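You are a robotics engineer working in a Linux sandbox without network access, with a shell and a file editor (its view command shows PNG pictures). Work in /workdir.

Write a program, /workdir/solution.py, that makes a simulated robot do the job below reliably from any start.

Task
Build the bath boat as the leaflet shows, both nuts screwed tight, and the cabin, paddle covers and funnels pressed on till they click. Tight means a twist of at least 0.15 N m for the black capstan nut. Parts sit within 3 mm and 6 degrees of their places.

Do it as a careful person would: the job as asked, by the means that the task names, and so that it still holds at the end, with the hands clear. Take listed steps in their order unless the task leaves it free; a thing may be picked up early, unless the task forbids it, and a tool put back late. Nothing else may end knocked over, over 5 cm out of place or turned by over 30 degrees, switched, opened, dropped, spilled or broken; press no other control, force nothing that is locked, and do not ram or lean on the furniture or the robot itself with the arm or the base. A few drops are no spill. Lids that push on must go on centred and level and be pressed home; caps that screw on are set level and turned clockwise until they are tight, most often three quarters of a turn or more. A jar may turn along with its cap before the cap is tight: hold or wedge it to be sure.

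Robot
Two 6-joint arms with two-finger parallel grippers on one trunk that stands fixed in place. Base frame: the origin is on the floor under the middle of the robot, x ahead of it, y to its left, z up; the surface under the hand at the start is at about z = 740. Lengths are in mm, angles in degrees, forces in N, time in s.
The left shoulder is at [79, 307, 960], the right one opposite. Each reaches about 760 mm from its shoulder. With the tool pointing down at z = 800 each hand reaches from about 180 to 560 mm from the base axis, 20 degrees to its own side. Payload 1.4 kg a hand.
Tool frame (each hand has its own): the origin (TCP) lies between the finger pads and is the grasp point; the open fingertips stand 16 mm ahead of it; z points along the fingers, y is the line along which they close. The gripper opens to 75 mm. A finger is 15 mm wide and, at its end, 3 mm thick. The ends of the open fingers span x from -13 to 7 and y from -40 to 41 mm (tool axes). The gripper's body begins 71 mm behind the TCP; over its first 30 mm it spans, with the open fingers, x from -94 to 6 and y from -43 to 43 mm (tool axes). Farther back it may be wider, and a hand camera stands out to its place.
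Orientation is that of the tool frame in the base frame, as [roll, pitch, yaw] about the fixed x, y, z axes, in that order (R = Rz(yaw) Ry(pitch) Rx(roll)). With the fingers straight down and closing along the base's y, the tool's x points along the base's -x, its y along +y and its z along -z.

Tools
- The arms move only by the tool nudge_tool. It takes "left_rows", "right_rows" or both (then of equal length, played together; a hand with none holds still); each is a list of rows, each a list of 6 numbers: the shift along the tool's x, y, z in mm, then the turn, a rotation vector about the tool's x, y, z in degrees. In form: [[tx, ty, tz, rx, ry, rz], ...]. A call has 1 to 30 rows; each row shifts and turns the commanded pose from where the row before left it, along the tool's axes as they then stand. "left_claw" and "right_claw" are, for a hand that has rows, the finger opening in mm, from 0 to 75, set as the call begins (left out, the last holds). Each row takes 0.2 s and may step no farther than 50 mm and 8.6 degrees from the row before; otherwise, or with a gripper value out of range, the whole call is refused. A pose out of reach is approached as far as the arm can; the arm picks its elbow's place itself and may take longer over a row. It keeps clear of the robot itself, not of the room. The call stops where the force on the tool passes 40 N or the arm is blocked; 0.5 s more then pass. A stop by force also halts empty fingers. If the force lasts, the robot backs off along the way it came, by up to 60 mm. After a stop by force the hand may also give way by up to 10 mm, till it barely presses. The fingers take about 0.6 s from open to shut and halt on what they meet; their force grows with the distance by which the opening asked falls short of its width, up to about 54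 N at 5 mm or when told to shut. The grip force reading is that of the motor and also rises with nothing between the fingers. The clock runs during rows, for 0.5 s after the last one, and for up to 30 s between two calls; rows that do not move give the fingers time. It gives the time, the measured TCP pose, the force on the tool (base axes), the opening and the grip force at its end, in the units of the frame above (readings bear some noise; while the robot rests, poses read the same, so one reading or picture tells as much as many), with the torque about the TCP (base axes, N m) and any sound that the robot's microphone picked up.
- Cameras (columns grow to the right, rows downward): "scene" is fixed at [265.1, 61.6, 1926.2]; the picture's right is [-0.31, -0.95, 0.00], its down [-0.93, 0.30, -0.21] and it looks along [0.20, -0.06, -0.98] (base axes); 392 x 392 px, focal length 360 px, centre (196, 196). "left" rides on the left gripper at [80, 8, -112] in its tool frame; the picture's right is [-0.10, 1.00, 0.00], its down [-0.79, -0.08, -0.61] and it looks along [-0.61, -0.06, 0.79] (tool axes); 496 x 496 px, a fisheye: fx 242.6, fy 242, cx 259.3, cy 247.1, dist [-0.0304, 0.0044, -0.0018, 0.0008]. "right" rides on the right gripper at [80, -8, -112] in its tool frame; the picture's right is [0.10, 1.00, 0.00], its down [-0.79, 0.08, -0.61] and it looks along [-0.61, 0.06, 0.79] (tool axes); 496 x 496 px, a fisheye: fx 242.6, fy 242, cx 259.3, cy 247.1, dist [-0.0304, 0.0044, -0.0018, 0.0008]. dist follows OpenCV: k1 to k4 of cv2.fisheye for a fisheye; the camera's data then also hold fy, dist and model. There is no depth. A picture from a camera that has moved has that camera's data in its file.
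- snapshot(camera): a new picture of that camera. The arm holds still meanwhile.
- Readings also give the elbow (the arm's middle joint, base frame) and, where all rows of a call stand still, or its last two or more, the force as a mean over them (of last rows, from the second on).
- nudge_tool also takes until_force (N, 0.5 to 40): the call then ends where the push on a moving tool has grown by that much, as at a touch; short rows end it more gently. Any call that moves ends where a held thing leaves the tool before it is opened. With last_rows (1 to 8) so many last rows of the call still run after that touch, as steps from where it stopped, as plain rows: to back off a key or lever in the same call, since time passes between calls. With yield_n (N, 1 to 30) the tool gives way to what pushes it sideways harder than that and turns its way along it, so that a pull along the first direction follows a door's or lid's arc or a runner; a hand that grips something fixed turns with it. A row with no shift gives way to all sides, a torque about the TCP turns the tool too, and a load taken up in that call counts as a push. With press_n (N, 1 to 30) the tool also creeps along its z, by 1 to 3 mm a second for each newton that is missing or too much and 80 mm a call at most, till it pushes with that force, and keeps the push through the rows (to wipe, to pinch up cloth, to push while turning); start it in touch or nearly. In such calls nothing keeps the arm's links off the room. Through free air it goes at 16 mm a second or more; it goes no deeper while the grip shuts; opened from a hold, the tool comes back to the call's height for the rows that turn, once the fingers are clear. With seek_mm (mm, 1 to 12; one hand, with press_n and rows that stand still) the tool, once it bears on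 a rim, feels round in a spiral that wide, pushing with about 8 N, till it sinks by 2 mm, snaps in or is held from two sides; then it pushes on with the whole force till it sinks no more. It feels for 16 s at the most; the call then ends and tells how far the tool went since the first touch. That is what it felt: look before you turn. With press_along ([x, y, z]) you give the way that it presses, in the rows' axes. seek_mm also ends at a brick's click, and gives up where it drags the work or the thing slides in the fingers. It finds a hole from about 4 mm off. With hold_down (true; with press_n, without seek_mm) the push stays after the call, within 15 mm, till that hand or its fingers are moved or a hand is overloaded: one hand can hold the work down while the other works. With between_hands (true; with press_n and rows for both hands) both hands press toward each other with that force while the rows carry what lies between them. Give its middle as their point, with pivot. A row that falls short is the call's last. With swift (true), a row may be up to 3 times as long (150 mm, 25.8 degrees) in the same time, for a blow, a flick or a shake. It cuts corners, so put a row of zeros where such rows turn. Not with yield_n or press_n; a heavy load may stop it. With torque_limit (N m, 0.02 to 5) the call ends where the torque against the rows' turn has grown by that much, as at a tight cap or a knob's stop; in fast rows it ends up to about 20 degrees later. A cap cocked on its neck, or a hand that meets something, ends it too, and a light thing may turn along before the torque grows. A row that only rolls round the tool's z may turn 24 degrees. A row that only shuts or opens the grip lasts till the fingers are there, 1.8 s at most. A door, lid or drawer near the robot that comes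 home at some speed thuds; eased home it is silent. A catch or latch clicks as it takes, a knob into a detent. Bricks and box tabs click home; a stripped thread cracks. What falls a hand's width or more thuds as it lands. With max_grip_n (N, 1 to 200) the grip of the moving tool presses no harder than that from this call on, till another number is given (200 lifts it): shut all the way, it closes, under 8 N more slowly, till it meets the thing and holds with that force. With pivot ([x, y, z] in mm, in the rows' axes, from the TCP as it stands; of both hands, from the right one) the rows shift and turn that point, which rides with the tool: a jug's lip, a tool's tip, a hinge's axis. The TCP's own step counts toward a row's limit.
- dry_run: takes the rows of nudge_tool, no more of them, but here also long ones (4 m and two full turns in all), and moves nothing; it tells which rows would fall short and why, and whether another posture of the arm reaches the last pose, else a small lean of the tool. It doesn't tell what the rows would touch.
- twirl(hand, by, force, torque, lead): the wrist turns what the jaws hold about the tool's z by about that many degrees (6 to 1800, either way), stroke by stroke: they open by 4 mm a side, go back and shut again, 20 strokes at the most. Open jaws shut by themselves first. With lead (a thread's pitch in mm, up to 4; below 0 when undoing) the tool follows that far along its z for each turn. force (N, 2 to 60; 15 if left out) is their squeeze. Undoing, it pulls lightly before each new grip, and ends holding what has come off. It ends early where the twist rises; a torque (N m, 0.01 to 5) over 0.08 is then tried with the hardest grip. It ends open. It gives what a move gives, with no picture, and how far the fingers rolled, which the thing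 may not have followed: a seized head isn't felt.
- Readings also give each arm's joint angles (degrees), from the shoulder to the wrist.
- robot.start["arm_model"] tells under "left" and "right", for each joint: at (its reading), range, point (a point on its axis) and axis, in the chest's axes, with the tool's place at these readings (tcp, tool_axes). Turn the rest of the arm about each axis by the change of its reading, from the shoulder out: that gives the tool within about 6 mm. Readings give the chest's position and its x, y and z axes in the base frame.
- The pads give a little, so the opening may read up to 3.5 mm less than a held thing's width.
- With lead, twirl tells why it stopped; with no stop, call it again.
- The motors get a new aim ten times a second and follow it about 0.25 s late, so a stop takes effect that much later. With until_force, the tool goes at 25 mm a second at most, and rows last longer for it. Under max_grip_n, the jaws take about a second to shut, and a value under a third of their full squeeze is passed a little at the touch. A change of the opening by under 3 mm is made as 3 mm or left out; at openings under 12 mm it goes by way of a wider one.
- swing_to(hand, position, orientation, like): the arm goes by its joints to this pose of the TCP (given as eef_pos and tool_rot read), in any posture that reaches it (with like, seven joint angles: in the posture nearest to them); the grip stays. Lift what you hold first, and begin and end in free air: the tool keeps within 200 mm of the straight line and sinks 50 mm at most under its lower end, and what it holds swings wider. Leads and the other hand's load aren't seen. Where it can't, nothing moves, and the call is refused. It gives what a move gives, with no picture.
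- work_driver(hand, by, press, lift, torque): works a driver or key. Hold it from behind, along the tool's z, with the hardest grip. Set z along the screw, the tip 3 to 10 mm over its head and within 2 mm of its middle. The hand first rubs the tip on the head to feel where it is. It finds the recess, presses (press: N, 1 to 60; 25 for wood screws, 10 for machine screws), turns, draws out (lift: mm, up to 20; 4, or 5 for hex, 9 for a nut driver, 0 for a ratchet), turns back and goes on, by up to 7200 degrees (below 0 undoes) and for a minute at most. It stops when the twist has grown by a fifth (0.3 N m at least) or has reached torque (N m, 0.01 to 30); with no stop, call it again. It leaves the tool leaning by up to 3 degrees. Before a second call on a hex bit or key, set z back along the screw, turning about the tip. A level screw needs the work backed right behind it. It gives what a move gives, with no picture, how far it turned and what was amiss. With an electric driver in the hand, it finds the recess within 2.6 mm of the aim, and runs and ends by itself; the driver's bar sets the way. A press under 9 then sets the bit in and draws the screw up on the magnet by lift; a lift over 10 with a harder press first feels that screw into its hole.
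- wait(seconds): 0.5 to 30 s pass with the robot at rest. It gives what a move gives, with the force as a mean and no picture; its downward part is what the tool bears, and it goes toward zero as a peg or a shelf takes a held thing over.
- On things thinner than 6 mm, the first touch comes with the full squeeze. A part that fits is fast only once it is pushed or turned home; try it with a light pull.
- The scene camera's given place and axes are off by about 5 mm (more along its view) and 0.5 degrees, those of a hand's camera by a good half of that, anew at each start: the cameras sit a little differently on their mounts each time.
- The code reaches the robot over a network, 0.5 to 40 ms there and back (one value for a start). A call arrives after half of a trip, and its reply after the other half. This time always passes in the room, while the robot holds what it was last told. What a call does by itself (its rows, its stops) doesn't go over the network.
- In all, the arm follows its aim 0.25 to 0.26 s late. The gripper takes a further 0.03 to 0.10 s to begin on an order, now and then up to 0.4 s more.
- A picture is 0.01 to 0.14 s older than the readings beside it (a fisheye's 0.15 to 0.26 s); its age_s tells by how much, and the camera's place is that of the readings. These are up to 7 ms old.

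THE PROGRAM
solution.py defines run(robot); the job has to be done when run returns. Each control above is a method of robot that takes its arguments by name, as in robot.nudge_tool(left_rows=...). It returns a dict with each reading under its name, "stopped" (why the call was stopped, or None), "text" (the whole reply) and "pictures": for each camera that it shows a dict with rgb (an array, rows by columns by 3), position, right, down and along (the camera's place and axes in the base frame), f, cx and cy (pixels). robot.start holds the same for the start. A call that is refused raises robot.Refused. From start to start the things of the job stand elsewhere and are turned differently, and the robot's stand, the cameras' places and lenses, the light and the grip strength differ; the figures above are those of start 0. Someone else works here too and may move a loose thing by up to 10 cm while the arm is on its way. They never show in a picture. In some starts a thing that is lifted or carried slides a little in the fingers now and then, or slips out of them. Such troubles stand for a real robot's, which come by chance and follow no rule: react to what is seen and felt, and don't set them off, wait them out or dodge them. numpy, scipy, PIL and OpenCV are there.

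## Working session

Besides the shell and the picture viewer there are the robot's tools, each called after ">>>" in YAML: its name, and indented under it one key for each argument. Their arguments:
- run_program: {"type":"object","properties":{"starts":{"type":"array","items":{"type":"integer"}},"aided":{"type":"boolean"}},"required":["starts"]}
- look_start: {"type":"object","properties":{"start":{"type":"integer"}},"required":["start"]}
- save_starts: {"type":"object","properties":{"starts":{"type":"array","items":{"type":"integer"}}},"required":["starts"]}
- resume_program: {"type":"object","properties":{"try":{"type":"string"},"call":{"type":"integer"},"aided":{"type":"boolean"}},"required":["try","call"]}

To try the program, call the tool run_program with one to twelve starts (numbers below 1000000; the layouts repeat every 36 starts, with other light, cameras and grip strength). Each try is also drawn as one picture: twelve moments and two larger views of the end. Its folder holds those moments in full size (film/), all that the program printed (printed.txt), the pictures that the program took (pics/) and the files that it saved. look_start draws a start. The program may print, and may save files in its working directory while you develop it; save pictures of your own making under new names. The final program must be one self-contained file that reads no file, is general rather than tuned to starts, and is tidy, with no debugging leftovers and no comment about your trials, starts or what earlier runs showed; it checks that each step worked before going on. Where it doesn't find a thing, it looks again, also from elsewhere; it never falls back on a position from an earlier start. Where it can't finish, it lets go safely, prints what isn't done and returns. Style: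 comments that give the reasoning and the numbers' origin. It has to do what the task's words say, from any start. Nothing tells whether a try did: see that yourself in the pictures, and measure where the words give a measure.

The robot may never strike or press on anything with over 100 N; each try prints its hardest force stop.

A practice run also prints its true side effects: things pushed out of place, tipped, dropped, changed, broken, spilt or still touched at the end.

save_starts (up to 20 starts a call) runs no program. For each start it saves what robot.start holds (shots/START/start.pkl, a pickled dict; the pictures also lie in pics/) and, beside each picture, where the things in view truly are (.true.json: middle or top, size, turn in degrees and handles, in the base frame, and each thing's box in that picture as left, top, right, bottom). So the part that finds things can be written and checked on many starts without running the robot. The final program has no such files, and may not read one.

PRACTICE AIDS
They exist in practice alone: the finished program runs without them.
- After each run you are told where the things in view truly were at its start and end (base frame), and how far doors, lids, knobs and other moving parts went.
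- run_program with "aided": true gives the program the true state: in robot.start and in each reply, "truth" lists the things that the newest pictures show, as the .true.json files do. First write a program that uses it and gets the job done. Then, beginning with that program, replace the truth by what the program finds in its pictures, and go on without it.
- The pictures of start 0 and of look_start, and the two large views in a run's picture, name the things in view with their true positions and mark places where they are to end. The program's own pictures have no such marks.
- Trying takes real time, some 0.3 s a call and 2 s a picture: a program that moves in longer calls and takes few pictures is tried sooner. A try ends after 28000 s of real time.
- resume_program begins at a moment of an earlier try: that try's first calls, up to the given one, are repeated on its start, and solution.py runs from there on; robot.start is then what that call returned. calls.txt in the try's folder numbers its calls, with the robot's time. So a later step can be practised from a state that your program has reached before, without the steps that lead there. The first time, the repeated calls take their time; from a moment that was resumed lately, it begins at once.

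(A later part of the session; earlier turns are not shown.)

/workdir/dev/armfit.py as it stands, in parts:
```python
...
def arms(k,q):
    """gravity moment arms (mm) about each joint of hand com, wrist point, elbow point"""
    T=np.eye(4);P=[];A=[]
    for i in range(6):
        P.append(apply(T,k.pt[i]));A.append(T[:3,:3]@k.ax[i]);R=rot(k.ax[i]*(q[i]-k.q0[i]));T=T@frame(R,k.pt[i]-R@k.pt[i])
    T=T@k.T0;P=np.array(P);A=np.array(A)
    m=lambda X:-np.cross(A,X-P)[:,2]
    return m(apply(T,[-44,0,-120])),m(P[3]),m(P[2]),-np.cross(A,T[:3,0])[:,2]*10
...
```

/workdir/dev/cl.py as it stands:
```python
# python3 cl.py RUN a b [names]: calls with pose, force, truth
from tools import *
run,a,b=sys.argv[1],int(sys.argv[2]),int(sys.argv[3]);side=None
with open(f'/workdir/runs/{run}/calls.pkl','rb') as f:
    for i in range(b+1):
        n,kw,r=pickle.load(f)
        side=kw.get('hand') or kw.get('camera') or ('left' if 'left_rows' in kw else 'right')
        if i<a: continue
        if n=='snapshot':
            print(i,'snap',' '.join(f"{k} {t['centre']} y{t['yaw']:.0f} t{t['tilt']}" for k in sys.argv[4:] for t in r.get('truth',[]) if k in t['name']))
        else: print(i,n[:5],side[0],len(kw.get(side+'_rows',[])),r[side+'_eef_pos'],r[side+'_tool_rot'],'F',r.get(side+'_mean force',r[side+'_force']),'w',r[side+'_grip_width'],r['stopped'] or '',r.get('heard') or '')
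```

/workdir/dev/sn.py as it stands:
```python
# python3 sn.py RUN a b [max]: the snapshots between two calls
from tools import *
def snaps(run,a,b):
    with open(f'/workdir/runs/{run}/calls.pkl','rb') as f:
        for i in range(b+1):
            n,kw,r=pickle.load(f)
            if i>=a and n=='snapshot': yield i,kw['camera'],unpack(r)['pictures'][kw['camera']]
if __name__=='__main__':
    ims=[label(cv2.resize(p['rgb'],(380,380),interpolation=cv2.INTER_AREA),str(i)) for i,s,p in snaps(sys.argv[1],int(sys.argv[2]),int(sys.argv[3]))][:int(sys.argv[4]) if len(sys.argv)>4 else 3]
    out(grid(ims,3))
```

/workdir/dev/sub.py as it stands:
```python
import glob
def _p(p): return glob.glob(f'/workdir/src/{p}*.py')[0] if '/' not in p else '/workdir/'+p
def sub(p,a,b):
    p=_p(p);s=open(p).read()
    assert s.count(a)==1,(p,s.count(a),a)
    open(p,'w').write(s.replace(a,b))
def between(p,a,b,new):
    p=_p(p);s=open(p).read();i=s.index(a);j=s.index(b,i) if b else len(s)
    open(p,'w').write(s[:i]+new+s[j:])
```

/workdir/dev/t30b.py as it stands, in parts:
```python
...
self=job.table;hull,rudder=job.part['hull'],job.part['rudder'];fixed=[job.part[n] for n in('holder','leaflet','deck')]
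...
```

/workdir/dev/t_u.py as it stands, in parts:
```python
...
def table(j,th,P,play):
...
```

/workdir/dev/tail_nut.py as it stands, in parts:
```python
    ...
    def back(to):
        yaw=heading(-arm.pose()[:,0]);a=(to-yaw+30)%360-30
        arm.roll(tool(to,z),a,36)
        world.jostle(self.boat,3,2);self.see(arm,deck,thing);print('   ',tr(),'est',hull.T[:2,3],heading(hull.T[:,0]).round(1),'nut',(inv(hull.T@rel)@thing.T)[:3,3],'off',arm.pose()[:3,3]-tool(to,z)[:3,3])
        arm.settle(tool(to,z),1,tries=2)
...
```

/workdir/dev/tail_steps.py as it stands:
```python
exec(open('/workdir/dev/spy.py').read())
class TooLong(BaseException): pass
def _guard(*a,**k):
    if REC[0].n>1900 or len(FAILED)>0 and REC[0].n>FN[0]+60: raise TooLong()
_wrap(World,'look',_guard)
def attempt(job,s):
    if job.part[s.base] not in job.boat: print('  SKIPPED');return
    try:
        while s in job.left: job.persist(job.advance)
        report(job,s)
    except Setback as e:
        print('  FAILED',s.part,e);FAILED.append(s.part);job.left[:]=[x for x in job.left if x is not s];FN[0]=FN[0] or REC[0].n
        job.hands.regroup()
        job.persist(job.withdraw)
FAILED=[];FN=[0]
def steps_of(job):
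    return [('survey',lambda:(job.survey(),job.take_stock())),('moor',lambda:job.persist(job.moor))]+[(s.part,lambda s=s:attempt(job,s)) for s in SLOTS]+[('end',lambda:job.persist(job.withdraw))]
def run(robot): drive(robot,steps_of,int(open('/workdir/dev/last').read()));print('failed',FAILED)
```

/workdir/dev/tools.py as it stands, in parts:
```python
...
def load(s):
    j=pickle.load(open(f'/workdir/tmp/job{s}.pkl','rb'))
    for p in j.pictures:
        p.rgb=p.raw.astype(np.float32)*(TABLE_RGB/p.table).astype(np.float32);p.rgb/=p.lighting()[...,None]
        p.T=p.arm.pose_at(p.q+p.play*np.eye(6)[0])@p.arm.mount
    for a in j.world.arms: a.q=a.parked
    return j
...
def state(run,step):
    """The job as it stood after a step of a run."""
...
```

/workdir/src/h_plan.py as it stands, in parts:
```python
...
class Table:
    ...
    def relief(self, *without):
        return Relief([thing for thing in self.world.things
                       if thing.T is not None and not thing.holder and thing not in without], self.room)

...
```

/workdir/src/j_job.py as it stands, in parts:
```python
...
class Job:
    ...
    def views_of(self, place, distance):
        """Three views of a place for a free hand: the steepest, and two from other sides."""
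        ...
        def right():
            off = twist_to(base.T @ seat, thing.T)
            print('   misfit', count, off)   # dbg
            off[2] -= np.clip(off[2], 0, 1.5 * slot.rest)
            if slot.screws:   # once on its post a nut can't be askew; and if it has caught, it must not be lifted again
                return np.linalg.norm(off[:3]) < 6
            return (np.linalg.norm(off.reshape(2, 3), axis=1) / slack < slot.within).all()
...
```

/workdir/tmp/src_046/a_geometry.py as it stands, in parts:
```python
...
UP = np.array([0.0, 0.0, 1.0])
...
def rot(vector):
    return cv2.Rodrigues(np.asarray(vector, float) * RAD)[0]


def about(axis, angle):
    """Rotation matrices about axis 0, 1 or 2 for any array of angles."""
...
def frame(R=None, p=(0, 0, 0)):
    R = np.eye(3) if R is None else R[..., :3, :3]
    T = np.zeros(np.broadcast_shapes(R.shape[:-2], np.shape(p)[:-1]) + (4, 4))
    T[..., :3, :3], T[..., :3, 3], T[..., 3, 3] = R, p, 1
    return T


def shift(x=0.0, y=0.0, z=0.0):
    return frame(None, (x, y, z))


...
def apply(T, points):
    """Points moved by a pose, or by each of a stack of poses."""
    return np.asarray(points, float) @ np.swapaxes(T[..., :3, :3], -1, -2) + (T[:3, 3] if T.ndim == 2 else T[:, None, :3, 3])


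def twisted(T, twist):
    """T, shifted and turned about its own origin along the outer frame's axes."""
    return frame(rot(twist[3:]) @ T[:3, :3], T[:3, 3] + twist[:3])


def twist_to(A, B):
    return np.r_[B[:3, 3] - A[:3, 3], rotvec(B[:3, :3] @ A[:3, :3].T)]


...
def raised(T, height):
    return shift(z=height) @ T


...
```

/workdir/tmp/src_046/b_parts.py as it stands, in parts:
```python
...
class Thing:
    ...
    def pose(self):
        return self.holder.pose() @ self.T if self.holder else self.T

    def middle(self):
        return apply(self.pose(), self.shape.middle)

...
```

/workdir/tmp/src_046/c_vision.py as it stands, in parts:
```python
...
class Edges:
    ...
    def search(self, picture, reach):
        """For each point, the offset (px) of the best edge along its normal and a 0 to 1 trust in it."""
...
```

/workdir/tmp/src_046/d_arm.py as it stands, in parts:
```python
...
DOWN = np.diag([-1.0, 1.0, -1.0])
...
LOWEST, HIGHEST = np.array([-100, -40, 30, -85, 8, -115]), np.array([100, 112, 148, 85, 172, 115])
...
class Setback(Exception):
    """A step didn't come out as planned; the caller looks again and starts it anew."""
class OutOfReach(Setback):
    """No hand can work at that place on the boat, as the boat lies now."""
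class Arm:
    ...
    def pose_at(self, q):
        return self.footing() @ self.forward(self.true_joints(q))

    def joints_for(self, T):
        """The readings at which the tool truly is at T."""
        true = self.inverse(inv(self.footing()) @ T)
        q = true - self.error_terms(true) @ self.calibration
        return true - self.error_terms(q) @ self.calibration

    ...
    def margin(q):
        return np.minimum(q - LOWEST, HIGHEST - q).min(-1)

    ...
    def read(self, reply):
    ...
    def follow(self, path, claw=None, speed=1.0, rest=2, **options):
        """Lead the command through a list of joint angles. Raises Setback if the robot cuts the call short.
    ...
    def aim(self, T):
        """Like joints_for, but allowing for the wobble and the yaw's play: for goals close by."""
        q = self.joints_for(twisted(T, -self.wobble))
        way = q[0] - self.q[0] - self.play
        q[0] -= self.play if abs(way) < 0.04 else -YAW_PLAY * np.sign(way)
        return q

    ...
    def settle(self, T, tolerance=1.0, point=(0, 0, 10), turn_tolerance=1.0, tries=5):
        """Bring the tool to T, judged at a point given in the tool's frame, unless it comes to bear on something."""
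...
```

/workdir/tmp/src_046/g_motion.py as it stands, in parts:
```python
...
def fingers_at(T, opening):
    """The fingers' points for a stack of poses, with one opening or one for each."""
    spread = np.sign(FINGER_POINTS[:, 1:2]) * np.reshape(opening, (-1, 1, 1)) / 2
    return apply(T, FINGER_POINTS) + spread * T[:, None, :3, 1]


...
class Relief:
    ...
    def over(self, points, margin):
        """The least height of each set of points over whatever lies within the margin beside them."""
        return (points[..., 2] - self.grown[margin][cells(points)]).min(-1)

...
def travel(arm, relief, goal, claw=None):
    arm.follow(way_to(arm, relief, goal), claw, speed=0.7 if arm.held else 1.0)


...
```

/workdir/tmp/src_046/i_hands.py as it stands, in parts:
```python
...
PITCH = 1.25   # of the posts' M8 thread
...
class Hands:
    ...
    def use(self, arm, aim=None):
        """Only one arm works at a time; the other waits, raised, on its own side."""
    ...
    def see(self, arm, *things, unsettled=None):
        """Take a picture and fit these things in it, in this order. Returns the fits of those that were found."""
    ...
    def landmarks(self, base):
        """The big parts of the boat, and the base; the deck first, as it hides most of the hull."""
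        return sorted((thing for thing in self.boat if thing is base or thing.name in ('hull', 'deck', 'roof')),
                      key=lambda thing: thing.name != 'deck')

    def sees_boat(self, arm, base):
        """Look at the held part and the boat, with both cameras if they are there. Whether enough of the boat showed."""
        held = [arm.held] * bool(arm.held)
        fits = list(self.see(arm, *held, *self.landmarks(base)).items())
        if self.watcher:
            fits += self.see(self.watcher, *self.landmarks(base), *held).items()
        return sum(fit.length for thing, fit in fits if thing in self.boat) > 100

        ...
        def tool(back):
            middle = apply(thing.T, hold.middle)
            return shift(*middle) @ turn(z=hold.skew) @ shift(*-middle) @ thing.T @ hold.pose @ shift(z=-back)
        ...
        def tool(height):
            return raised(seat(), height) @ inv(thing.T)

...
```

```bash
cd /workdir; cat src/d_arm.py
```

```text
from a_geometry import *

# ----------------------------------------------------------------------- arm
# Link lengths and joint ranges are those of robot.start["arm_model"]. The joints are yaw, shoulder,
# elbow, wrist pitch, wrist yaw and roll, with the right arm's signs for both arms.

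UPPER_ARM, FOREARM, CRANK, WRIST = 264.0, 252.2, 13.76, 74.0
WRIST_TO_TCP = np.array([44.0, 0.0, 166.0])
DOWN = np.diag([-1.0, 1.0, -1.0])
# Inside the ranges by some degrees; the elbow also keeps off straight, and off folding the hand onto the arm.
LOWEST, HIGHEST = np.array([-100, -40, 30, -85, 8, -115]), np.array([100, 112, 148, 85, 172, 115])
STIFFNESS = np.array([1.4, 1.4, 1.4, 0.175, 0.175, 0.175])   # N m per degree: the readings while pressing
DEAD_BAND = np.array([0.17, 0.75, 0.6, 0.65, 0.55, 0.35])   # degrees by which friction holds each joint back
RUN_UP = 0.7      # degrees of travel that take up a dead band even twice as wide
YAW_PLAY = 0.17   # degrees by which the arm trails its yaw motor, as the hand's camera shows


class Setback(Exception):
    """A step didn't come out as planned; the caller looks again and starts it anew."""


class OutOfReach(Setback):
    """No hand can work at that place on the boat, as the boat lies now."""


class Arm:
    """One arm. Joint readings are called q; pose() and the moves use true poses, by way of the calibration."""

    def __init__(self, robot, side):
        self.robot, self.side, self.sign = robot, side, 1 if side == 'left' else -1
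        model, chest = robot.start['arm_model'][side], np.array(robot.start['chest position'])
        self.shoulder = chest + [model['point'][0][0], model['point'][0][1], model['point'][1][2]]
        # Six joint offsets, then the sag of the links in degrees per 100 mm of lever; the World refines them.
        self.calibration = np.array([0, 0, 0, 0, 0, 0, 0.1, 0.3, 0.4, 0.8, 1.2])
        self.base = np.array([0, 0, 0, 0, -0.9, 0.0])   # the twist by which the whole arm stands off, at the shoulder
        self.parked = np.array([12.0 * self.sign, -8, 95, 80, 90, 0])
        self.wobble = np.zeros(6)   # what the calibration leaves unexplained at the present pose
        self.lag = np.array([[0.3, 0.7, 0.5, 0.55, 0.45, 0.3]] * 2)   # friction's dead band, backward and forward
        self.play, self.travelled = 0.0, 0.0
        self.clicks, self.clashes = 0, 0   # how often a click was heard, and how often the other arm was in the way
        self.held, self.pinch, self.span, self.planned = None, None, None, None
        self.aimed, self.failed = None, []   # the pose at which it works now, and those at which that went wrong
        self.q = self.inverse(self.read_pose(robot.start))
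        self.read(robot.start)
        self.command = self.q
        picture = robot.start['pictures'][side]
        axes = Rotation.from_matrix(np.c_[picture['right'], picture['down'], picture['along']]).as_matrix()
        self.mount = inv(self.read_pose(robot.start)) @ frame(axes, picture['position'])

    # ---- kinematics

    def chain(self, q):
        """The tool's pose, and a point on and the direction of each joint's axis."""
        Z, pitch = about(2, q[..., 0]), q[..., 1] + q[..., 2] + q[..., 3]
        points = [self.shoulder + 0 * Z[..., 0], self.shoulder + 20 * Z[..., 0]]
        for length, angle in ((UPPER_ARM, q[..., 1]), (FOREARM, q[..., 1] + q[..., 2] - CRANK), (WRIST, pitch)):
            points.append(points[-1] + length * (Z @ about(1, angle))[..., 2])
        wrist = Z @ about(1, pitch)
        R = wrist @ about(0, q[..., 4] - 90) @ about(2, q[..., 5])
        axes = [Z[..., 2], Z[..., 1], Z[..., 1], Z[..., 1], wrist[..., 0], R[..., 2]]
        return frame(R, points[-1] + R @ WRIST_TO_TCP), np.stack(points + points[-1:], -2), np.stack(axes, -2)

    def forward(self, q):
        return self.chain(q)[0]

    def inverse(self, T):
        """Joints for a pose or a stack of poses. Out of reach, the elbow comes out straight."""
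        R = T[..., :3, :3]
        W = T[..., :3, 3] - R @ WRIST_TO_TCP - self.shoulder
        yaw = np.arctan2(W[..., 1], W[..., 0]) / RAD
        R = about(2, -yaw) @ R
        pitch = np.arctan2(R[..., 0, 2], R[..., 2, 2]) % (2 * np.pi)
        out, up = np.hypot(W[..., 0], W[..., 1]) - 20 - WRIST * np.sin(pitch), W[..., 2] - WRIST * np.cos(pitch)
        bend = np.arccos(np.clip((out ** 2 + up ** 2 - UPPER_ARM ** 2 - FOREARM ** 2) / (2 * UPPER_ARM * FOREARM), -1, 1))
        shoulder = (np.arctan2(out, up) - np.arctan2(FOREARM * np.sin(bend), UPPER_ARM + FOREARM * np.cos(bend))) / RAD
        elbow = bend / RAD + CRANK
        return np.stack([yaw, shoulder, elbow, pitch / RAD - shoulder - elbow, 90 - np.arcsin(R[..., 1, 2].clip(-1, 1)) / RAD,
                         np.arctan2(R[..., 1, 0], R[..., 1, 1]) / RAD], -1)

    def jacobian(self, q, point=None):
        """The twist of the TCP (or of a point that rides with the tool) per degree of each joint."""
        T, points, axes = self.chain(q)
        return np.vstack([cross(axes, (T[:3, 3] if point is None else point) - points).T * RAD, axes.T])

    def error_terms(self, q):
        """The matrix that turns the calibration into true minus read joint angles."""
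        T, points, axes = self.chain(q)
        hand = T[..., :3, 3] - T[..., :3, :3] @ [44.0, 0, 120]
        moments = -cross(axes, hand[..., None, :] - points)[..., 2] / 100
        terms = np.zeros(q.shape + (11,))
        terms[..., :6] = np.eye(6)
        terms[..., 1, 7] = UPPER_ARM * np.sin(q[..., 1] * RAD) / 100
        for joint, column in ((1, 6), (2, 8), (3, 9), (4, 10)):
            terms[..., joint, column] = moments[..., joint]
        return terms

    def true_joints(self, q):
        return q + self.error_terms(q) @ self.calibration

    def footing(self):
        return twisted(shift(*self.shoulder), self.base) @ shift(*-self.shoulder)

    def pose_at(self, q):
        return self.footing() @ self.forward(self.true_joints(q))

    def joints_for(self, T):
        """The readings at which the tool truly is at T."""
        true = self.inverse(inv(self.footing()) @ T)
        q = true - self.error_terms(true) @ self.calibration
        return true - self.error_terms(q) @ self.calibration

    @staticmethod
    def margin(q):
        return np.minimum(q - LOWEST, HIGHEST - q).min(-1)

    def pose(self):
        return twisted(self.pose_at(self.q + self.play * np.eye(6)[0]), self.wobble)

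    # ---- calls

    def read_pose(self, reply):
        return frame(Rotation.from_euler('xyz', reply[self.side + '_tool_rot'], degrees=True).as_matrix(),
                     reply[self.side + '_eef_pos'])

    def listen(self, reply):
        self.clicks += any(word in str(reply.get('heard')) for word in ('snap', 'click'))

    def read(self, reply):
        q = self.inverse(self.read_pose(reply))
        self.play = np.clip(self.play - (q - self.q)[0], -YAW_PLAY, YAW_PLAY)
        self.travelled += np.abs(q - self.q).max()
        self.q, self.opening, self.reply = q, reply[self.side + '_grip_width'], reply
        self.listen(reply)
        self.force = np.array(reply.get(self.side + '_mean force', reply[self.side + '_force']))
        self.torque = reply[self.side + '_torque']

    def swing(self, q):
        """Go by the joints. This sets the commanded pose outright, so it also brings my copy of it in step."""
        T = self.forward(q)
        try:
            self.read(self.robot.swing_to(hand=self.side, position=T[:3, 3].tolist(),
                                          orientation=Rotation.from_matrix(T[:3, :3]).as_euler('xyz', degrees=True).tolist()))
        except self.robot.Refused:
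            return
        self.command = self.q if self.reply['stopped'] else q

    def follow(self, path, claw=None, speed=1.0, rest=2, **options):
        """Lead the command through a list of joint angles. Raises Setback if the robot cuts the call short.

        The arm trails by 0.25 s and a picture is as old again, so the last rows stand still.
        """
        steps = [self.command]
        for q in list(path) + list(path[-1:]) * rest:
            a, n = steps[-1], 1
            while True:
                part = a + (q - a) * np.linspace(0, 1, n + 1)[:, None]
                T = self.forward(part)
                far = np.linalg.norm(np.diff(T[:, :3, 3], axis=0), axis=1).max() / 48
                turned = np.arccos(np.clip(((T[1:, :3, :3] * T[:-1, :3, :3]).sum((1, 2)).min() - 1) / 2, -1, 1)) / RAD / 8.3
                if max(far, turned) <= speed:
                    break
                n = max(n + 1, int(n * max(far, turned) / speed))
            steps += list(part[1:])
        T = self.forward(np.array(steps))
        rows = [np.r_[D[:3, 3], rotvec(D)].tolist() for D in (inv(a) @ b for a, b in zip(T, T[1:]))]
        if claw is not None:
            options[self.side + '_claw'] = float(np.clip(claw, 0, 75))
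        for i in range(0, len(rows), 30):
            try:
                self.read(self.robot.nudge_tool(**{self.side + '_rows': rows[i:i + 30]}, **options))
            except self.robot.Refused as refusal:
                raise Setback(f'a move was refused ({refusal})')
            self.command = steps[min(i + 30, len(rows))]
            if self.reply['stopped']:
                self.command = self.q
                raise Setback(self.reply['stopped'])
            if 'as far as the arm can' in self.reply['text']:
                self.command, self.clashes = self.q, self.clashes + ('other arm' in self.reply['text'])
                self.swing(self.q)
                raise Setback('the arm fell short')
            if self.held and self.opening < 1.5:
                raise Setback(f'the {self.held.name} slipped out of the fingers')
        lead = self.command - self.q
        if np.abs(np.array(steps)[:, 0] - self.q[0]).max() > 2:   # after a long way the last direction decides
            self.play = -YAW_PLAY * np.clip(lead[0] / 0.15, -1, 1)

    def spring(self, q, force):
        """By how much the command must lead the joints for the fingertips to press straight down.

        A command that merely went deeper would push sideways as well, since the wrist is the softest.
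        """
        return self.jacobian(q, apply(self.forward(q), (0, 0, 16)))[2] / RAD * -force / 1000 / STIFFNESS

    def push(self, start, force):
        """Wind up to a force, from the command at which the tool touched."""
        self.follow(list(np.linspace(self.command, start + self.spring(self.q, force), 5)[1:]))

    def grip(self, opening, **options):
        self.follow([self.command], claw=opening, rest=1, **options)

    # ---- moves

    def aim(self, T):
        """Like joints_for, but allowing for the wobble and the yaw's play: for goals close by."""
        q = self.joints_for(twisted(T, -self.wobble))
        way = q[0] - self.q[0] - self.play
        q[0] -= self.play if abs(way) < 0.04 else -YAW_PLAY * np.sign(way)
        return q

    def step_to(self, T, point=None, slack=0.15, learn=True, **options):
        """One straight move. Each joint that has to move is led by its dead band; the others are left alone."""
        here = self.pose()
        twist = twist_to(here, T)
        n = int(max(np.linalg.norm(twist[:3]) / 12, np.linalg.norm(twist[3:]) / 4)) + 1
        path = [self.aim(twisted(here, twist * (i + 1) / n)) for i in range(n)]
        if learn and self.margin(np.array(path)).min() < -3:
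            raise Setback('out of reach')
        worth = np.maximum(np.linalg.norm(self.jacobian(self.q, point)[:3], axis=0), 1.5)   # mm per degree
        start, before, lead, commands = self.q, self.q, self.command - self.q, []
        for q in np.clip(path, LOWEST - 3, HIGHEST + 3):
            moves = np.abs(q - before) * worth > slack
            lead = np.where(moves, np.where(q > before, self.lag[1], -self.lag[0]), lead)
            before = np.where(moves, q, before)
            commands.append(before + lead)
        self.follow(commands, **options)
        if learn and self.force[2] < 3:   # unhindered, a joint that was told to move ends at the edge of its dead band
            for j in np.flatnonzero(before != start):
                way = int(lead[j] > 0)
                seen = (self.command - self.q)[j] * np.sign(lead[j])
                self.lag[way, j] = np.clip(0.25 * self.lag[way, j] + 0.75 * seen, 0.1, 1.5)

    def way_down(self, T, aside=(0, 0, 0)):
        """The way that each joint is to go in a stroke down onto T.

        Joints that have no part in the stroke are dragged all the same, so that they land alike each time.
        It then begins some mm off the vertical: as near to aside as may be.
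        """
        q, above = self.joints_for(np.array([T, raised(T, 6)]))
        ways = np.where(np.abs(q - above) > 0.1, np.sign(q - above), list(product((1, -1), repeat=6)))
        return ways[np.argmin(np.linalg.norm(RUN_UP * ways @ self.jacobian(q)[:2].T + aside[:2], axis=1))]

    def come_down(self, T, way, lead):
        """Rise, and come down onto T with every joint dragged along at the edge of its dead band.

        lead is by how much the command is expected to end ahead of the joints. Returns by how much it did.
        """
        q, above = (self.joints_for(twisted(raised(T, height), -self.wobble)) for height in (0, 6))
        q[0], above[0] = q[0] + YAW_PLAY * way[0], above[0] + YAW_PLAY * way[0]
        top = above + lead - way * (2 * DEAD_BAND + RUN_UP)
        self.follow([top] * 2 + list(np.linspace(top, above + lead, 4)[1:]) + list(np.linspace(above, q, 4)[1:] + lead))
        self.play = -YAW_PLAY * way[0]
        return self.command - self.q

    def go_on(self, drop, way):
        """Carry a stroke on downward. Joints that have no part in that get slack, so that they stay."""
        change = self.inverse(raised(self.forward(self.true_joints(self.q)), -drop)) - self.true_joints(self.q)
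        slack = np.where(np.abs(change) < 0.1, -way * DEAD_BAND, 0)
        self.follow(list(self.command + slack + np.outer([1 / 3, 2 / 3, 1], change)))

    def sweep(self, T, angle=0.0, force=0.0, **options):
        """Go straight to T, turning by an angle about the vertical on the way, and pressing down till the end."""
        start = self.pose()
        twist = twist_to(start, frame(rot(-angle * UP) @ T[:3, :3], T[:3, 3]))
        path = self.joints_for(np.array([
            twisted(twisted(start, k * twist - self.wobble), np.r_[0, 0, 0, k * angle * UP])
            for k in np.linspace(0, 1, int(max(abs(angle) / 7.5, np.linalg.norm(twist[:3]) / 6)) + 2)]))
        lead, commands = 0.0, [self.command] * (2 if 'claw' in options else 0)
        for before, q in zip(path, path[1:]):
            lead = np.where(np.abs(q - before) > 0.05, np.sign(q - before) * DEAD_BAND, lead)
            commands.append(q + lead + self.spring(q, force))
        self.follow(commands + [path[-1] + lead], rest=1, **options)

    def settle(self, T, tolerance=1.0, point=(0, 0, 10), turn_tolerance=1.0, tries=5):
        """Bring the tool to T, judged at a point given in the tool's frame, unless it comes to bear on something."""
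        goal = apply(T, point)
        for _ in range(tries):
            here = self.pose()
            miss = apply(here, point) - goal
            if (np.linalg.norm(miss * [1, 1, 0.6]) < tolerance
                    and np.linalg.norm(twist_to(here, T)[3:]) < turn_tolerance):
                return
            self.step_to(T, goal, slack=0.4 * tolerance)
            if self.force[2] > 8:
                return
```

```bash
cd /workdir/dev; python3 cl.py 048_start32 426 466 deck 2>&1 | cut -c1-150; python3 sn.py 048_start32 486 501 3
```

```text
426 nudge r 6 [430.9, -84.8, 856.7] [-179.7, -0.6, -52.6] F [-1.74, -1.09, -0.09] w 45.1  
427 snap deck [417.0, -8.0, 791.0] y-84 t0
428 nudge r 4 [435.2, -81.7, 842.9] [-179.2, -1.1, -52.4] F [0.73, 0.02, 0.34] w 45.1  
429 nudge r 3 [429.2, -81.9, 838.9] [179.9, -1.0, -51.8] F [1.83, 1.06, -0.11] w 45.1  
430 nudge r 3 [428.5, -80.9, 839.1] [179.9, -1.2, -51.6] F [-0.17, -0.29, -1.0] w 45.1  
431 nudge r 4 [428.9, -79.6, 818.8] [-179.7, -1.2, -51.6] F [-0.29, -0.43, 0.92] w 45.1  
432 nudge r 3 [433.1, -85.6, 818.1] [-179.7, -1.2, -52.5] F [-0.16, 0.09, 0.92] w 45.1  
433 nudge r 3 [430.0, -79.6, 818.9] [-179.5, -1.4, -51.6] F [1.16, 0.49, -0.28] w 45.1  
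434 nudge r 5 [429.0, -81.0, 816.6] [179.6, -1.0, -51.7] F [-1.71, -0.93, 9.95] w 25.0  
435 nudge r 27 [431.8, -78.6, 814.5] [-178.7, 0.6, 128.6] F [0.9, 0.8, -0.4] w 25.0  
436 nudge r 29 [438.6, -81.2, 817.2] [179.9, -1.4, -52.1] F [2.85, 1.85, -0.33] w 40.0  
437 snap deck [421.0, -9.0, 791.0] y-82 t0
438 nudge r 3 [436.7, -79.2, 816.0] [-179.7, -1.0, -51.8] F [1.88, 1.1, -0.43] w 40.0  
439 nudge r 3 [436.1, -79.3, 815.6] [-179.7, -1.0, -51.8] F [1.36, 1.2, -0.42] w 40.0  
440 nudge r 3 [436.1, -79.3, 815.7] [-179.7, -1.0, -51.8] F [1.7, 0.63, -0.52] w 40.0  
441 nudge r 5 [436.1, -80.9, 814.0] [179.3, -0.5, -51.9] F [-3.51, -2.01, 8.84] w 25.0  
442 nudge r 27 [438.5, -79.3, 811.8] [-179.6, 2.0, 128.5] F [0.3, 0.0, 0.2] w 25.0  
443 nudge r 29 [445.2, -79.9, 817.0] [180.0, -0.4, -52.1] F [1.85, 1.31, -0.22] w 40.0  
444 snap deck [425.0, -7.0, 791.0] y-80 t0
445 nudge r 3 [442.9, -75.0, 817.0] [-179.6, -1.3, -51.1] F [1.65, 1.14, -0.45] w 40.0  
446 nudge r 3 [445.5, -80.3, 816.0] [-179.5, -1.3, -51.6] F [1.71, 1.31, -0.32] w 40.0  
447 nudge r 3 [440.3, -80.3, 816.3] [179.4, -1.4, -51.3] F [1.35, 0.36, -0.43] w 40.0  
448 nudge r 5 [439.6, -80.5, 814.2] [178.5, -0.6, -51.5] F [-3.29, -2.28, 9.39] w 25.0  
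449 nudge r 27 [441.4, -78.6, 812.2] [-179.6, 1.3, 128.6] F [1.0, 0.3, 0.3] w 25.0  
450 nudge r 29 [448.0, -79.7, 816.2] [-180.0, -1.0, -52.1] F [2.55, 1.5, -0.37] w 40.0  
451 snap deck [427.0, -6.0, 791.0] y-80 t0
452 nudge r 3 [446.1, -74.3, 816.2] [-179.7, -1.1, -51.2] F [1.51, 0.98, -0.11] w 40.0  
453 nudge r 3 [449.3, -79.6, 815.6] [-179.3, -1.1, -51.9] F [1.02, 1.34, -0.33] w 40.0  
454 nudge r 3 [445.8, -76.9, 815.6] [-179.8, -1.1, -51.4] F [2.18, 1.17, -0.3] w 40.0  
455 nudge r 5 [444.5, -79.6, 813.9] [178.4, -0.3, -51.8] F [-2.78, -1.78, 9.64] w 25.0  
456 nudge r 27 [445.3, -77.2, 811.6] [-179.7, 1.1, 128.5] F [2.5, 0.2, 0.3] w 25.0  
457 nudge r 29 [451.6, -78.2, 815.8] [179.8, -1.0, -52.1] F [2.52, 1.67, -0.26] w 40.0  
458 snap deck [430.0, -5.0, 791.0] y-78 t0
459 nudge r 3 [449.9, -71.5, 815.5] [-179.6, -1.1, -51.2] F [2.34, 1.38, -0.16] w 40.0  
460 nudge r 3 [452.8, -76.8, 814.6] [-179.5, -1.1, -51.8] F [0.7, 0.9, -0.37] w 40.0  
461 nudge r 3 [451.4, -73.6, 814.9] [-179.4, -1.1, -51.5] F [1.15, 0.32, -0.37] w 40.0  
462 nudge r 6 [450.3, -75.6, 812.6] [179.4, -0.6, -51.7] F [-3.27, -1.74, 9.2] w 25.0  
463 nudge r 27 [452.2, -74.4, 810.7] [180.0, 1.4, 128.3] F [1.7, 1.9, 1.8] w 25.0  
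464 nudge r 29 [457.7, -72.5, 815.4] [179.9, -0.5, -52.2] F [2.46, 1.61, -0.28] w 40.0  
465 snap deck [434.0, -2.0, 791.0] y-77 t0
466 nudge r 3 [457.0, -68.7, 815.7] [-179.5, -1.1, -51.4] F [2.19, 1.24, -0.46] w 40.0  
```

```bash
cd /workdir; python3 - <<'E'
import glob,re,numpy as np
for f in sorted(glob.glob('runs/04[3458]_start*/log.txt')):
    L=open(f).read().split('\n');out=[];cur=None;hull=None
    for l in L:
        m=re.search(r'screw (\w+) (\d+) (\d+) ([\d.]+)',l)
        if m: cur=[m[1][0],int(m[3]),round(float(m[4]),1),0,0]
        if 'stroke' in l and cur:
            w=np.array(re.findall(r'\[([^\]]*)\]',l)[-1].split(),float);cur[3]+=1;cur[4]+=int(np.abs(w[:2]).max()>6.95)
        m=re.search(r'TRUE (.*?) \[.*hull \[([^\]]*)\] (\S+)',l)
        if m:
            h=np.array(m[2].split(','),float);a=np.radians(float(m[3]))
            if 'nut' in m[1] and cur and hull is not None:
                x=-86 if 'first' in m[1] else 74;x+=17
                p=lambda h,a:h[:2]+x*np.array([np.cos(a),np.sin(a)])
                s=np.array([79,307 if cur[0]=='l' else -307])
                out.append(f"{cur} r{np.linalg.norm(p(*hull)-s):.0f} d{(p(h,a)-p(*hull)).round()}")
            hull=h,a
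    print(f.split('/')[1],*out)
E
```

```text
043_start111 ['r', 180, 3.1, 12, 0] r409 d[1. 2.] ['l', 180, 3.1, 13, 0] r387 d[ 5. -5.]
043_start112 ['r', 180, 3.0, 12, 0] r387 d[2. 2.] ['l', 180, 3.1, 13, 0] r382 d[-1.  1.]
043_start113 ['l', 180, 3.1, 12, 0] r395 d[2. 1.] ['r', 180, 3.1, 12, 0] r389 d[-0.  1.]
043_start114 ['l', 180, 3.0, 13, 4] r364 d[-6. -6.] ['r', 180, 3.1, 4, 0] r404 d[-16. -12.]
043_start116
043_start117 ['l', 180, 3.1, 12, 0] r404 d[1. 0.] ['r', 180, 3.1, 12, 11] r369 d[38.  3.]
043_start119 ['r', 180, 3.0, 12, 0] r383 d[1. 3.] ['l', 180, 3.0, 13, 0] r370 d[ 8. -3.]
043_start120 ['l', 180, 3.1, 13, 0] r394 d[ 2. -3.] ['r', 180, 3.1, 13, 11] r414 d[38.  9.]
043_start124 ['r', 180, 3.1, 12, 0] r394 d[-2. -1.] ['l', 180, 3.1, 13, 6] r397 d[ 15. -12.]
043_start125 ['l', 180, 3.1, 13, 0] r401 d[ 2. -3.] ['r', 180, 3.1, 13, 0] r390 d[-6. -2.]
043_start154 ['l', 180, 3.1, 12, 1] r388 d[ 2. -0.] ['r', 180, 3.1, 12, 0] r374 d[-7. -6.]
043_start91 ['l', 180, 3.1, 12, 0] r399 d[-11.   4.] ['r', 180, 3.1, 14, 7] r411 d[ 8. -3.]
044_start113 ['l', 180, 3.1, 12, 0] r400 d[-4.  3.] ['r', 180, 3.1, 13, 4] r397 d[10.  7.]
044_start114 ['l', 180, 3.0, 13, 0] r370 d[ 3. -2.] ['r', 180, 3.1, 13, 0] r396 d[ 1. -5.]
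044_start116 ['l', 180, 3.2, 13, 0] r388 d[-3.  1.] ['r', 180, 3.2, 13, 3] r410 d[16. 12.]
044_start20
044_start21 ['r', 180, 3.1, 12, 1] r392 d[4. 9.] ['l', 180, 3.0, 13, 0] r366 d[ 7. -6.]
044_start22 ['l', 180, 3.1, 13, 0] r417 d[ 7. -3.] ['r', 180, 3.0, 13, 4] r369 d[5. 4.]
044_start23 ['l', 180, 3.0, 13, 2] r396 d[ 5. -5.] ['r', 180, 3.0, 12, 0] r396 d[-3.  0.]
044_start24 ['r', 180, 3.2, 12, 0] r429 d[2. 7.] ['l', 180, 3.0, 13, 2] r364 d[15. -1.]
044_start25 ['l', 180, 3.0, 12, 0] r392 d[ 3. -3.] ['r', 180, 3.1, 13, 0] r371 d[-2. -6.]
044_start54 ['r', 180, 3.1, 12, 0] r419 d[-3.  0.] ['r', 180, 3.1, 13, 5] r324 d[11. -1.]
045_start114 ['l', 180, 3.1, 13, 1] r381 d[1. 2.] ['r', 180, 3.1, 13, 11] r401 d[76.  5.]
045_start116
045_start40 ['r', 180, 3.1, 12, 0] r389 d[7. 7.] ['l', 180, 3.1, 13, 3] r371 d[ 9. -1.]
045_start55 ['r', 180, 3.0, 13, 0] r388 d[-1. -2.] ['l', 180, 3.1, 12, 0] r388 d[-8.  3.]
045_start56 ['l', 180, 3.1, 12, 0] r386 d[-3.  3.] ['r', 180, 3.0, 13, 0] r402 d[6. 0.]
045_start57 ['r', 180, 3.3, 13, 3] r416 d[7. 7.] ['l', 180, 3.0, 12, 0] r372 d[-3.  0.]
045_start58 ['l', 180, 3.1, 12, 0] r416 d[2. 1.] ['r', 180, 3.0, 12, 0] r364 d[ 0. -3.]
045_start59 ['l', 180, 3.1, 14, 0] r397 d[ 8. -6.] ['r', 180, 3.1, 14, 0] r408 d[5. 0.]
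045_start60 ['r', 180, 3.0, 12, 0] r396 d[ 2. -2.] ['l', 180, 3.0, 12, 2] r378 d[ 9. -2.]
045_start61 ['l', 180, 3.1, 12, 0] r392 d[-3.  0.] ['r', 180, 3.1, 5, 0] r378 d[-10. -27.]
048_start30 ['l', 180, 3.2, 12, 0] r400 d[1. 3.] ['l', 180, 3.1, 13, 0] r261 d[4. 3.]
048_start32 ['l', 180, 3.1, 12, 0] r407 d[-5.  4.]
048_start66 ['l', 180, 3.1, 12, 0] r393 d[0. 2.] ['l', 180, 3.1, 12, 0] r256 d[-1. -1.]
048_start68 ['l', 180, 3.1, 13, 0] r414 d[2. 0.] ['r', 180, 3.2, 13, 0] r415 d[6. 3.]
```

View /workdir/tmp/m.png

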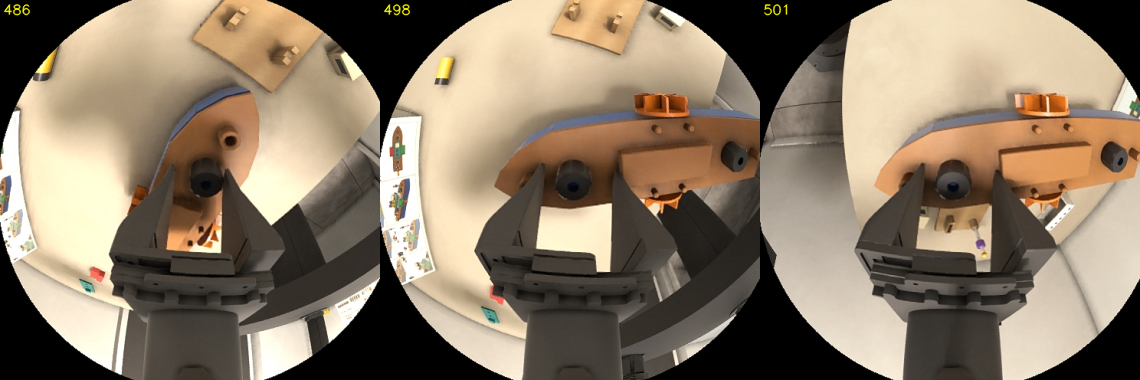

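```bash
cd /workdir/dev; cp -r ../src ../tmp/src_048; python3 - <<'E'
from sub import sub, between
sub('d_arm','''    def step_to(self, T, point=None, slack=0.15, learn=True, **options):
        """One straight move. Each joint that has to move is led by its dead band; the others are left alone."""
        here = self.pose()
        twist = twist_to(here, T)
        n = int(max(np.linalg.norm(twist[:3]) / 12, np.linalg.norm(twist[3:]) / 4)) + 1
        path = [self.aim(twisted(here, twist * (i + 1) / n)) for i in range(n)]
        if learn and self.margin(np.array(path)).min() < -3:
            raise Setback('out of reach')
''','''    def reachable(self, T):
        """This pose, leaning about the TCP as little as will bring it into the joints' range."""
        leans = np.mgrid[-15:16, -15:16, 0:1].reshape(3, -1).T
        poses = frame(Rotation.from_rotvec(leans, degrees=True).as_matrix() @ T[:3, :3], T[:3, 3])
        return poses[np.argmin(np.linalg.norm(leans, axis=1) + 2 * np.maximum(-2 - self.margin(self.joints_for(poses)), 0))]

    def step_to(self, T, point=None, slack=0.15, learn=True, **options):
        """One straight move. Each joint that has to move is led by its dead band; the others are left alone.

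        The dead bands are learnt from moves that must be exact. Any other move leans the hand where the reach ends.
        """
        here = self.pose()
        twist = twist_to(here, T)
        n = int(max(np.linalg.norm(twist[:3]) / 12, np.linalg.norm(twist[3:]) / 4)) + 1
        poses = [twisted(here, twist * (i + 1) / n) for i in range(n)]
        path = np.array([self.aim(pose) for pose in poses])
        if self.margin(path).min() < -3:
            if learn:
                raise Setback('out of reach')
            path = [self.aim(self.reachable(pose)) for pose in poses]
''')
sub('g_motion','''def travel(arm, relief, goal, claw=None):
''','''def travel(arm, relief, goal, claw=None):
    if claw and relief.over(fingers_at(arm.pose()[None], claw), 6)[0] < 0:   # fingers that open between things can wedge
        arm.step_to(raised(arm.pose(), 40), learn=False, speed=0.25)
''')
sub('i_hands','''                    arm.follow(np.clip(arm.joints_for(raised(arm.pose() @ shift(z=-15), 20)[None]), LOWEST, HIGHEST), speed=0.2)''',
'''                    arm.step_to(raised(arm.pose() @ shift(z=-15), 25), learn=False, speed=0.2)''')
sub('i_hands','''        for count in range(3600 // stroke):
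            arm.settle(tool(start), 1.5, tries=3)
''','''        for count in range(3600 // stroke):
            if arm.margin(arm.joints_for(tool(start - np.arange(0, stroke + 1, 15), 10))).min() < 0:
                raise OutOfReach(f'the {nut.name} has wandered out of reach')
            arm.settle(tool(start), 1.5, tries=3)
''')
sub('i_hands','''            # No stroke is quite centred, so each walks the boat off a little; the next one brings it back.
            way = np.clip((seat - tool(0))[:3, 3], -7, 7) * [1, 1, 0] - PITCH * stroke / 360 * UP
''','''            # No stroke is quite centred, so each walks the boat off a little; the next one pulls it back.
            # The wrist gives by 6 mm for each newton, so that pull stays under 3 N.
            way = np.clip((seat - tool(0))[:3, 3], -16, 16) * [1, 1, 0] - PITCH * stroke / 360 * UP
''')
sub('i_hands','''    def check_boat(self, arm, base):
        if not self.sees_boat(arm, base):
            self.landmarks(None)[0].lost = True
            raise Setback('the boat is not where it was')
''','''    def miss_boat(self):
        self.landmarks(None)[0].lost = True
        raise Setback('the boat is not where it was')

    def check_boat(self, arm, base):
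        if not self.sees_boat(arm, base):
            self.miss_boat()
''')
sub('j_job','''            print('   misfit', count, off)   # dbg''','''            print('   misfit', len(seen), off)   # dbg''')
sub('j_job','''        count = sum(thing in hands.see(eye, *marks, thing, unsettled=thing) for eye in (hands.watcher, arm) if eye)
        for eye, T in self.views_of(thing.middle(), 200):
            if count >= wanted and right():
                return True
            hands.use(eye)
            travel(eye, self.table.relief(), T, None if eye.held else 75)
            count += thing in hands.see(eye, *marks, thing, unsettled=thing)
        thing.lost = count == 0
        return count > 0 and right()
''','''        seen = [hands.see(eye, *marks, thing, unsettled=thing) for eye in (hands.watcher, arm) if eye]
        for eye, T in self.views_of(thing.middle(), 200):
            if sum(thing in fits for fits in seen) >= wanted and right():
                return True
            hands.use(eye)
            travel(eye, self.table.relief(), T, None if eye.held else 75)
            seen.append(hands.see(eye, *marks, thing, unsettled=thing))
        if not any(seen):
            hands.miss_boat()
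        thing.lost = not any(thing in fits for fits in seen)
        return not thing.lost and right()
''')
E
grep -n "def drive" -A45 harness.py; cat tail_sab.py | head -40
```

```text
exec(open('/workdir/dev/tail_steps.py').read())
_attempt=attempt;N=int(os.getcwd().split('start')[-1]) if 'start' in os.getcwd() else -1
def displace(job,name,move):
    th=job.part[name];T0=th.T;job.boat.remove(th);h=job.hands
    hold=Route(job.table,th,Grips(th),T0).first_hold();h.pick(th,hold);arm=hold.arm
    H=job.part['hull'].T;T=H@move@inv(H)@T0@inv(th.T)
    arm.settle(raised(T0@inv(th.T),45),3);arm.settle(raised(T,45),3);arm.settle(raised(T,2),2);h.release(arm)
    job.world.tie(th,job.part['hull'],T0,[0.3]*6);job.boat.append(th);print('  DISPLACED',name)
def attempt(job,s):
    if s.part=='wheels' and N in (114,116,40): displace(job,'rudder',shift(-25,35,0))
    if s.part=='rudder' and N==59:
        for n in('mast','wheels'): job.persist(lambda:job.fetch(job.part[n],None))
    if s.part in('first nut','life ring') and N==61:
        t=job.part[s.part]
        with suppress(Setback): job.hands.drag([t],*job.table.tow(t))
        t.lost=True
    _attempt(job,s)
DONE=set()
def _drop(h,t,T):
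    if t.name=='hull' and 'hull' not in DONE and N in (113,53):
        DONE.add('hull');a=t.holder;print('  DROP');a.step_to(raised(a.pose(),15),learn=False)
        with suppress(Setback): a.grip(20)
        a.grip(0)
_wrap(Hands,'put_down',_drop)
_sits=Job.sits
def sits(job,slot,*a,**k):
    r=_sits(job,slot,*a,**k)
    if slot.part=='mast' and 'mast' not in DONE and N in (113,53): DONE.add('mast');return False
    return r
Job.sits=sits

_hc=Table.hanging_costs
def hc(tb,r,H,f):
    c=_hc(tb,r,H,f)
    if N==55 and 'turn' not in DONE: DONE.add('turn');c=c+40*(H[:,1,0]*H[0,1,0]>0)
    return c
Table.hanging_costs=hc
def _dropmast(h,t,slot,*a):
    if t.name=='mast' and 'dm' not in DONE and N in(58,60):
        DONE.add('dm');arm=t.holder;H=[x for x in h.world.things if x.name=='holder'][0].T;print('  DROP')
```

```bash
cd /workdir/dev; export OMP_NUM_THREADS=1; cat > t32.py <<'E'
from tools import *
np.set_printoptions(precision=1,suppress=True,linewidth=170)
job=state('048_start32',6);arm=job.world.arms[1]
with open('/workdir/runs/048_start32/calls.pkl','rb') as f:
    for i in range(496):
        n,kw,r=pickle.load(f)
        if i in(433,447,461,468,475,482,489):
            arm.read(r);p=arm.pose()[:3,3]
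            print(i,p,[arm.margin(arm.joints_for(frame(about(2,130-np.arange(0,181,15))@DOWN,p+h*UP))).min().round(1) for h in(0,10,45)])
        if i==492: print(r['text'][:400])
arm.read(r);arm.command=arm.q;print(arm.q,arm.pose()[:3,3])
def follow(path,**k):
    for q in path: print(q,apply(arm.pose_at(q),(0,0,16)))
arm.follow=follow
arm.step_to(raised(arm.pose()@shift(z=-15),25),learn=False)
E
python3 t32.py
```

```text
433 [430.7 -80.7 818.4] [np.float64(22.3), np.float64(20.5), np.float64(13.8)]
447 [439.8 -79.2 815.7] [np.float64(20.6), np.float64(18.8), np.float64(12.0)]
461 [450.9 -72.5 814.3] [np.float64(17.2), np.float64(15.4), np.float64(8.1)]
468 [456.4 -69.2 813.9] [np.float64(15.1), np.float64(13.2), np.float64(5.6)]
475 [464.2 -64.8 814.6] [np.float64(10.8), np.float64(8.9), np.float64(-1.8)]
482 [471.6 -61.6 812.3] [np.float64(2.5), np.float64(-0.2), np.float64(-16.4)]
489 [480.1 -58.8 810.9] [np.float64(-16.4), np.float64(-16.4), np.float64(-16.4)]
t: 1011.2
left_eef_pos: [295.3, 346.7, 1050.4]
left_tool_rot: [-179.4, 13.2, -168.0]
left_force: [1.1, 0.3, 0.7]
left_torque: [-0.05, -0.01, 0.01]
left_grip_width: 36.2
left_grip_force: 0.0
left_joint angles: [-11.6, -7.3, 0.0, 94.3, 79.8, 89.5, 0.4]
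left_elbow: [46.9, 297.2, 1221.9]
right_eef_pos: [487.3, -56.9, 814.8]
right_tool_rot: [-180.0, 0.9, -179.3]
right_force: [0.6, -0.8, -0.8]
right_tor
[27.4 76.4 22.6 81.6 90.3 26.9] [482.3 -60.3 804.5]
[26.8 70.7 30.6 76.8 89.3 26.4] [487.6 -60.7 801.5]
[28.1 69.7 28.9 79.4 91.6 27.5] [483.7 -57.6 816.4]
[27.  68.8 28.5 80.3 89.8 26.5] [485.9 -61.8 826.8]
[27.9 66.6 31.5 78.2 91.2 27.3] [485.7 -56.6 831.2]
```

```bash
cd /workdir/dev; export OMP_NUM_THREADS=1; python3 - <<'E'
from sub import sub, between
sub('d_arm','''        leans = np.mgrid[-15:16, -15:16, 0:1].reshape(3, -1).T
        poses = frame(Rotation.from_rotvec(leans, degrees=True).as_matrix() @ T[:3, :3], T[:3, 3])
        return poses[np.argmin(np.linalg.norm(leans, axis=1) + 2 * np.maximum(-2 - self.margin(self.joints_for(poses)), 0))]
''','''        leans, abeam = np.arange(-15, 15.1, 0.25), about(2, self.q[0])[:, 1]
        poses = frame(np.array([rot(lean * abeam) for lean in leans]) @ T[:3, :3], T[:3, 3])
        return poses[np.argmin(np.abs(leans) + 2 * np.maximum(-2 - self.margin(self.joints_for(poses)), 0))]
''')
E
python3 t32.py | tail -5; cat harness.py; grep -n "def drive" -A40 spy.py
```

```text
[27.4 76.4 22.6 81.6 90.3 26.9] [482.3 -60.3 804.5]
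[27.  71.  29.9 77.3 90.3 26.9] [488.3 -62.  801.3]
[27.  69.8 30.  79.4 90.3 26.9] [482.4 -65.  812.2]
[26.9 68.7 28.6 80.2 90.3 26.9] [486.6 -62.9 826.6]
[26.9 67.8 28.  81.2 90.3 26.9] [486.6 -63.  836.6]
import pickle,cv2,numpy as np,time,traceback,copy
cv2.setNumThreads(1)
def pack(r):
    r=dict(r)
    if r.get('pictures'):
        r['pictures']={k:{**p,'rgb':cv2.imencode('.png',np.asarray(p['rgb']),[cv2.IMWRITE_PNG_COMPRESSION,1])[1]} for k,p in r['pictures'].items()}
    return r
def unpack(r):
    r=dict(r)
    if r.get('pictures'):
        r['pictures']={k:{**p,'rgb':cv2.imdecode(p['rgb'],cv2.IMREAD_COLOR)} for k,p in r['pictures'].items()}
    return r
class Recorder:
    """Logs every call and its reply to calls.pkl (a stream of pickles)."""
    def __init__(s,robot):
        s.seen=[];s.robot=robot;s.start=robot.start;s.Refused=robot.Refused;s.n=0;s.f=open('calls.pkl','wb');s.put('start',{},robot.start);s.last=robot.start
    def put(s,name,kw,r): pickle.dump((name,kw,pack(r)),s.f);s.f.flush()
    def __getattr__(s,name):
        if name.startswith('__'): raise AttributeError(name)
        def call(**kw):
            r=getattr(s.robot,name)(**kw);s.n+=1;s.put(name,kw,r);s.last=r if 't' in r else s.last;s.seen=r.get('truth') or s.seen;return r
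        return call
def stream(path):
    L=[]
    with open(path,'rb') as f:
        while True:
            try: L.append(pickle.load(f))
            except EOFError: return L
class Ended(BaseException): pass
class Replay:
    class Refused(Exception): pass
    def __init__(s,run,n=0):
        s.L=stream(f'/workdir/runs/{run}/calls.pkl');s.start=unpack(s.L[0][2]);s.n=n
    def __getattr__(s,name):
        if name.startswith('__'): raise AttributeError(name)
        def call(**kw):
            k=s.n+1
            while k<len(s.L) and s.L[k][0]!='snapshot': k+=1
            if name!='snapshot':
                k-=1
                while s.L[k][0]=='snapshot': k-=1
                return {**s.L[k][2],'stopped':None,'text':''}
            if k>=len(s.L): raise Ended(k)
            s.n=k;return unpack(s.L[k][2])
        return call
59:def drive(robot,steps_of,last=99):
60-    rec=REC[0]=Recorder(robot);out=[]
61-    with open('log.txt','w',buffering=1) as f, contextlib.redirect_stdout(f):
62-        try:
63-            if robot.start['t']>1: job,done=load_job(rec)
64-            else: job,done=Job(rec),-1
65-            for k,(name,step) in enumerate(steps_of(job)):
66-                if done<k<=last:
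68-        except BaseException as e:
69-            traceback.print_exc(file=f);out.append(repr(e)[:150])
70-    print(' '.join(out))
71-
72-TRUE={'rudder':'rudder','wheels':'wheels','bar':'bar','deck':'deck','nut':'nut','cabin':'boat cabin','roof':'roof','funnel':'funnel','wheelhouse':'wheelhouse','ring':'ring','mast':'mast'}
73-def report(job,slot):
74-    seen=REC[0].seen;th=job.part[slot.part];key=TRUE.get(slot.part.split()[-1],slot.part.split()[0]+' paddle')
75-    ref=[t for t in seen if 'hull' in t['name']];me=[t for t in seen if key in t['name']]
76-    if not ref or not me: return
77-    H=frame(turn(z=ref[0]['yaw']),ref[0]['centre'])@shift(*-job.part['hull'].shape.middle)
78-    T=slot.T;b=slot.base
79-    while b!='hull': s=[s for s in SLOTS if s.part==b][0];T=s.T@T;b=s.base
80-    t=min(me,key=lambda t:np.linalg.norm(t['centre']-apply(H@T,th.shape.middle)))
81-    print('  TRUE',slot.part,apply(inv(H),t['centre'])-apply(T,th.shape.middle),'yaw',wrap(t['yaw']-ref[0]['yaw']),'tilt',t['tilt'],'hull',ref[0]['centre'],ref[0]['yaw'])
82-_wrap(Hands,'drag',lambda h,ts,arm,touch,way: print(' drag',ts[0].name,ts[0].middle().round(),round(heading(ts[0].T[:,0])),arm.side,'touch',apply(touch,(0,0,16)).round(),'lean',lean(ts[0].T@touch),'way',way.round(),'call',ncall()))
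83-_wrap(Job,'find',lambda j,t: print(' find',t.name,'call',ncall()),lambda j,r,t: print('  found at',t.middle().round(),'up',t.T[2,:3],'call',ncall()))
```

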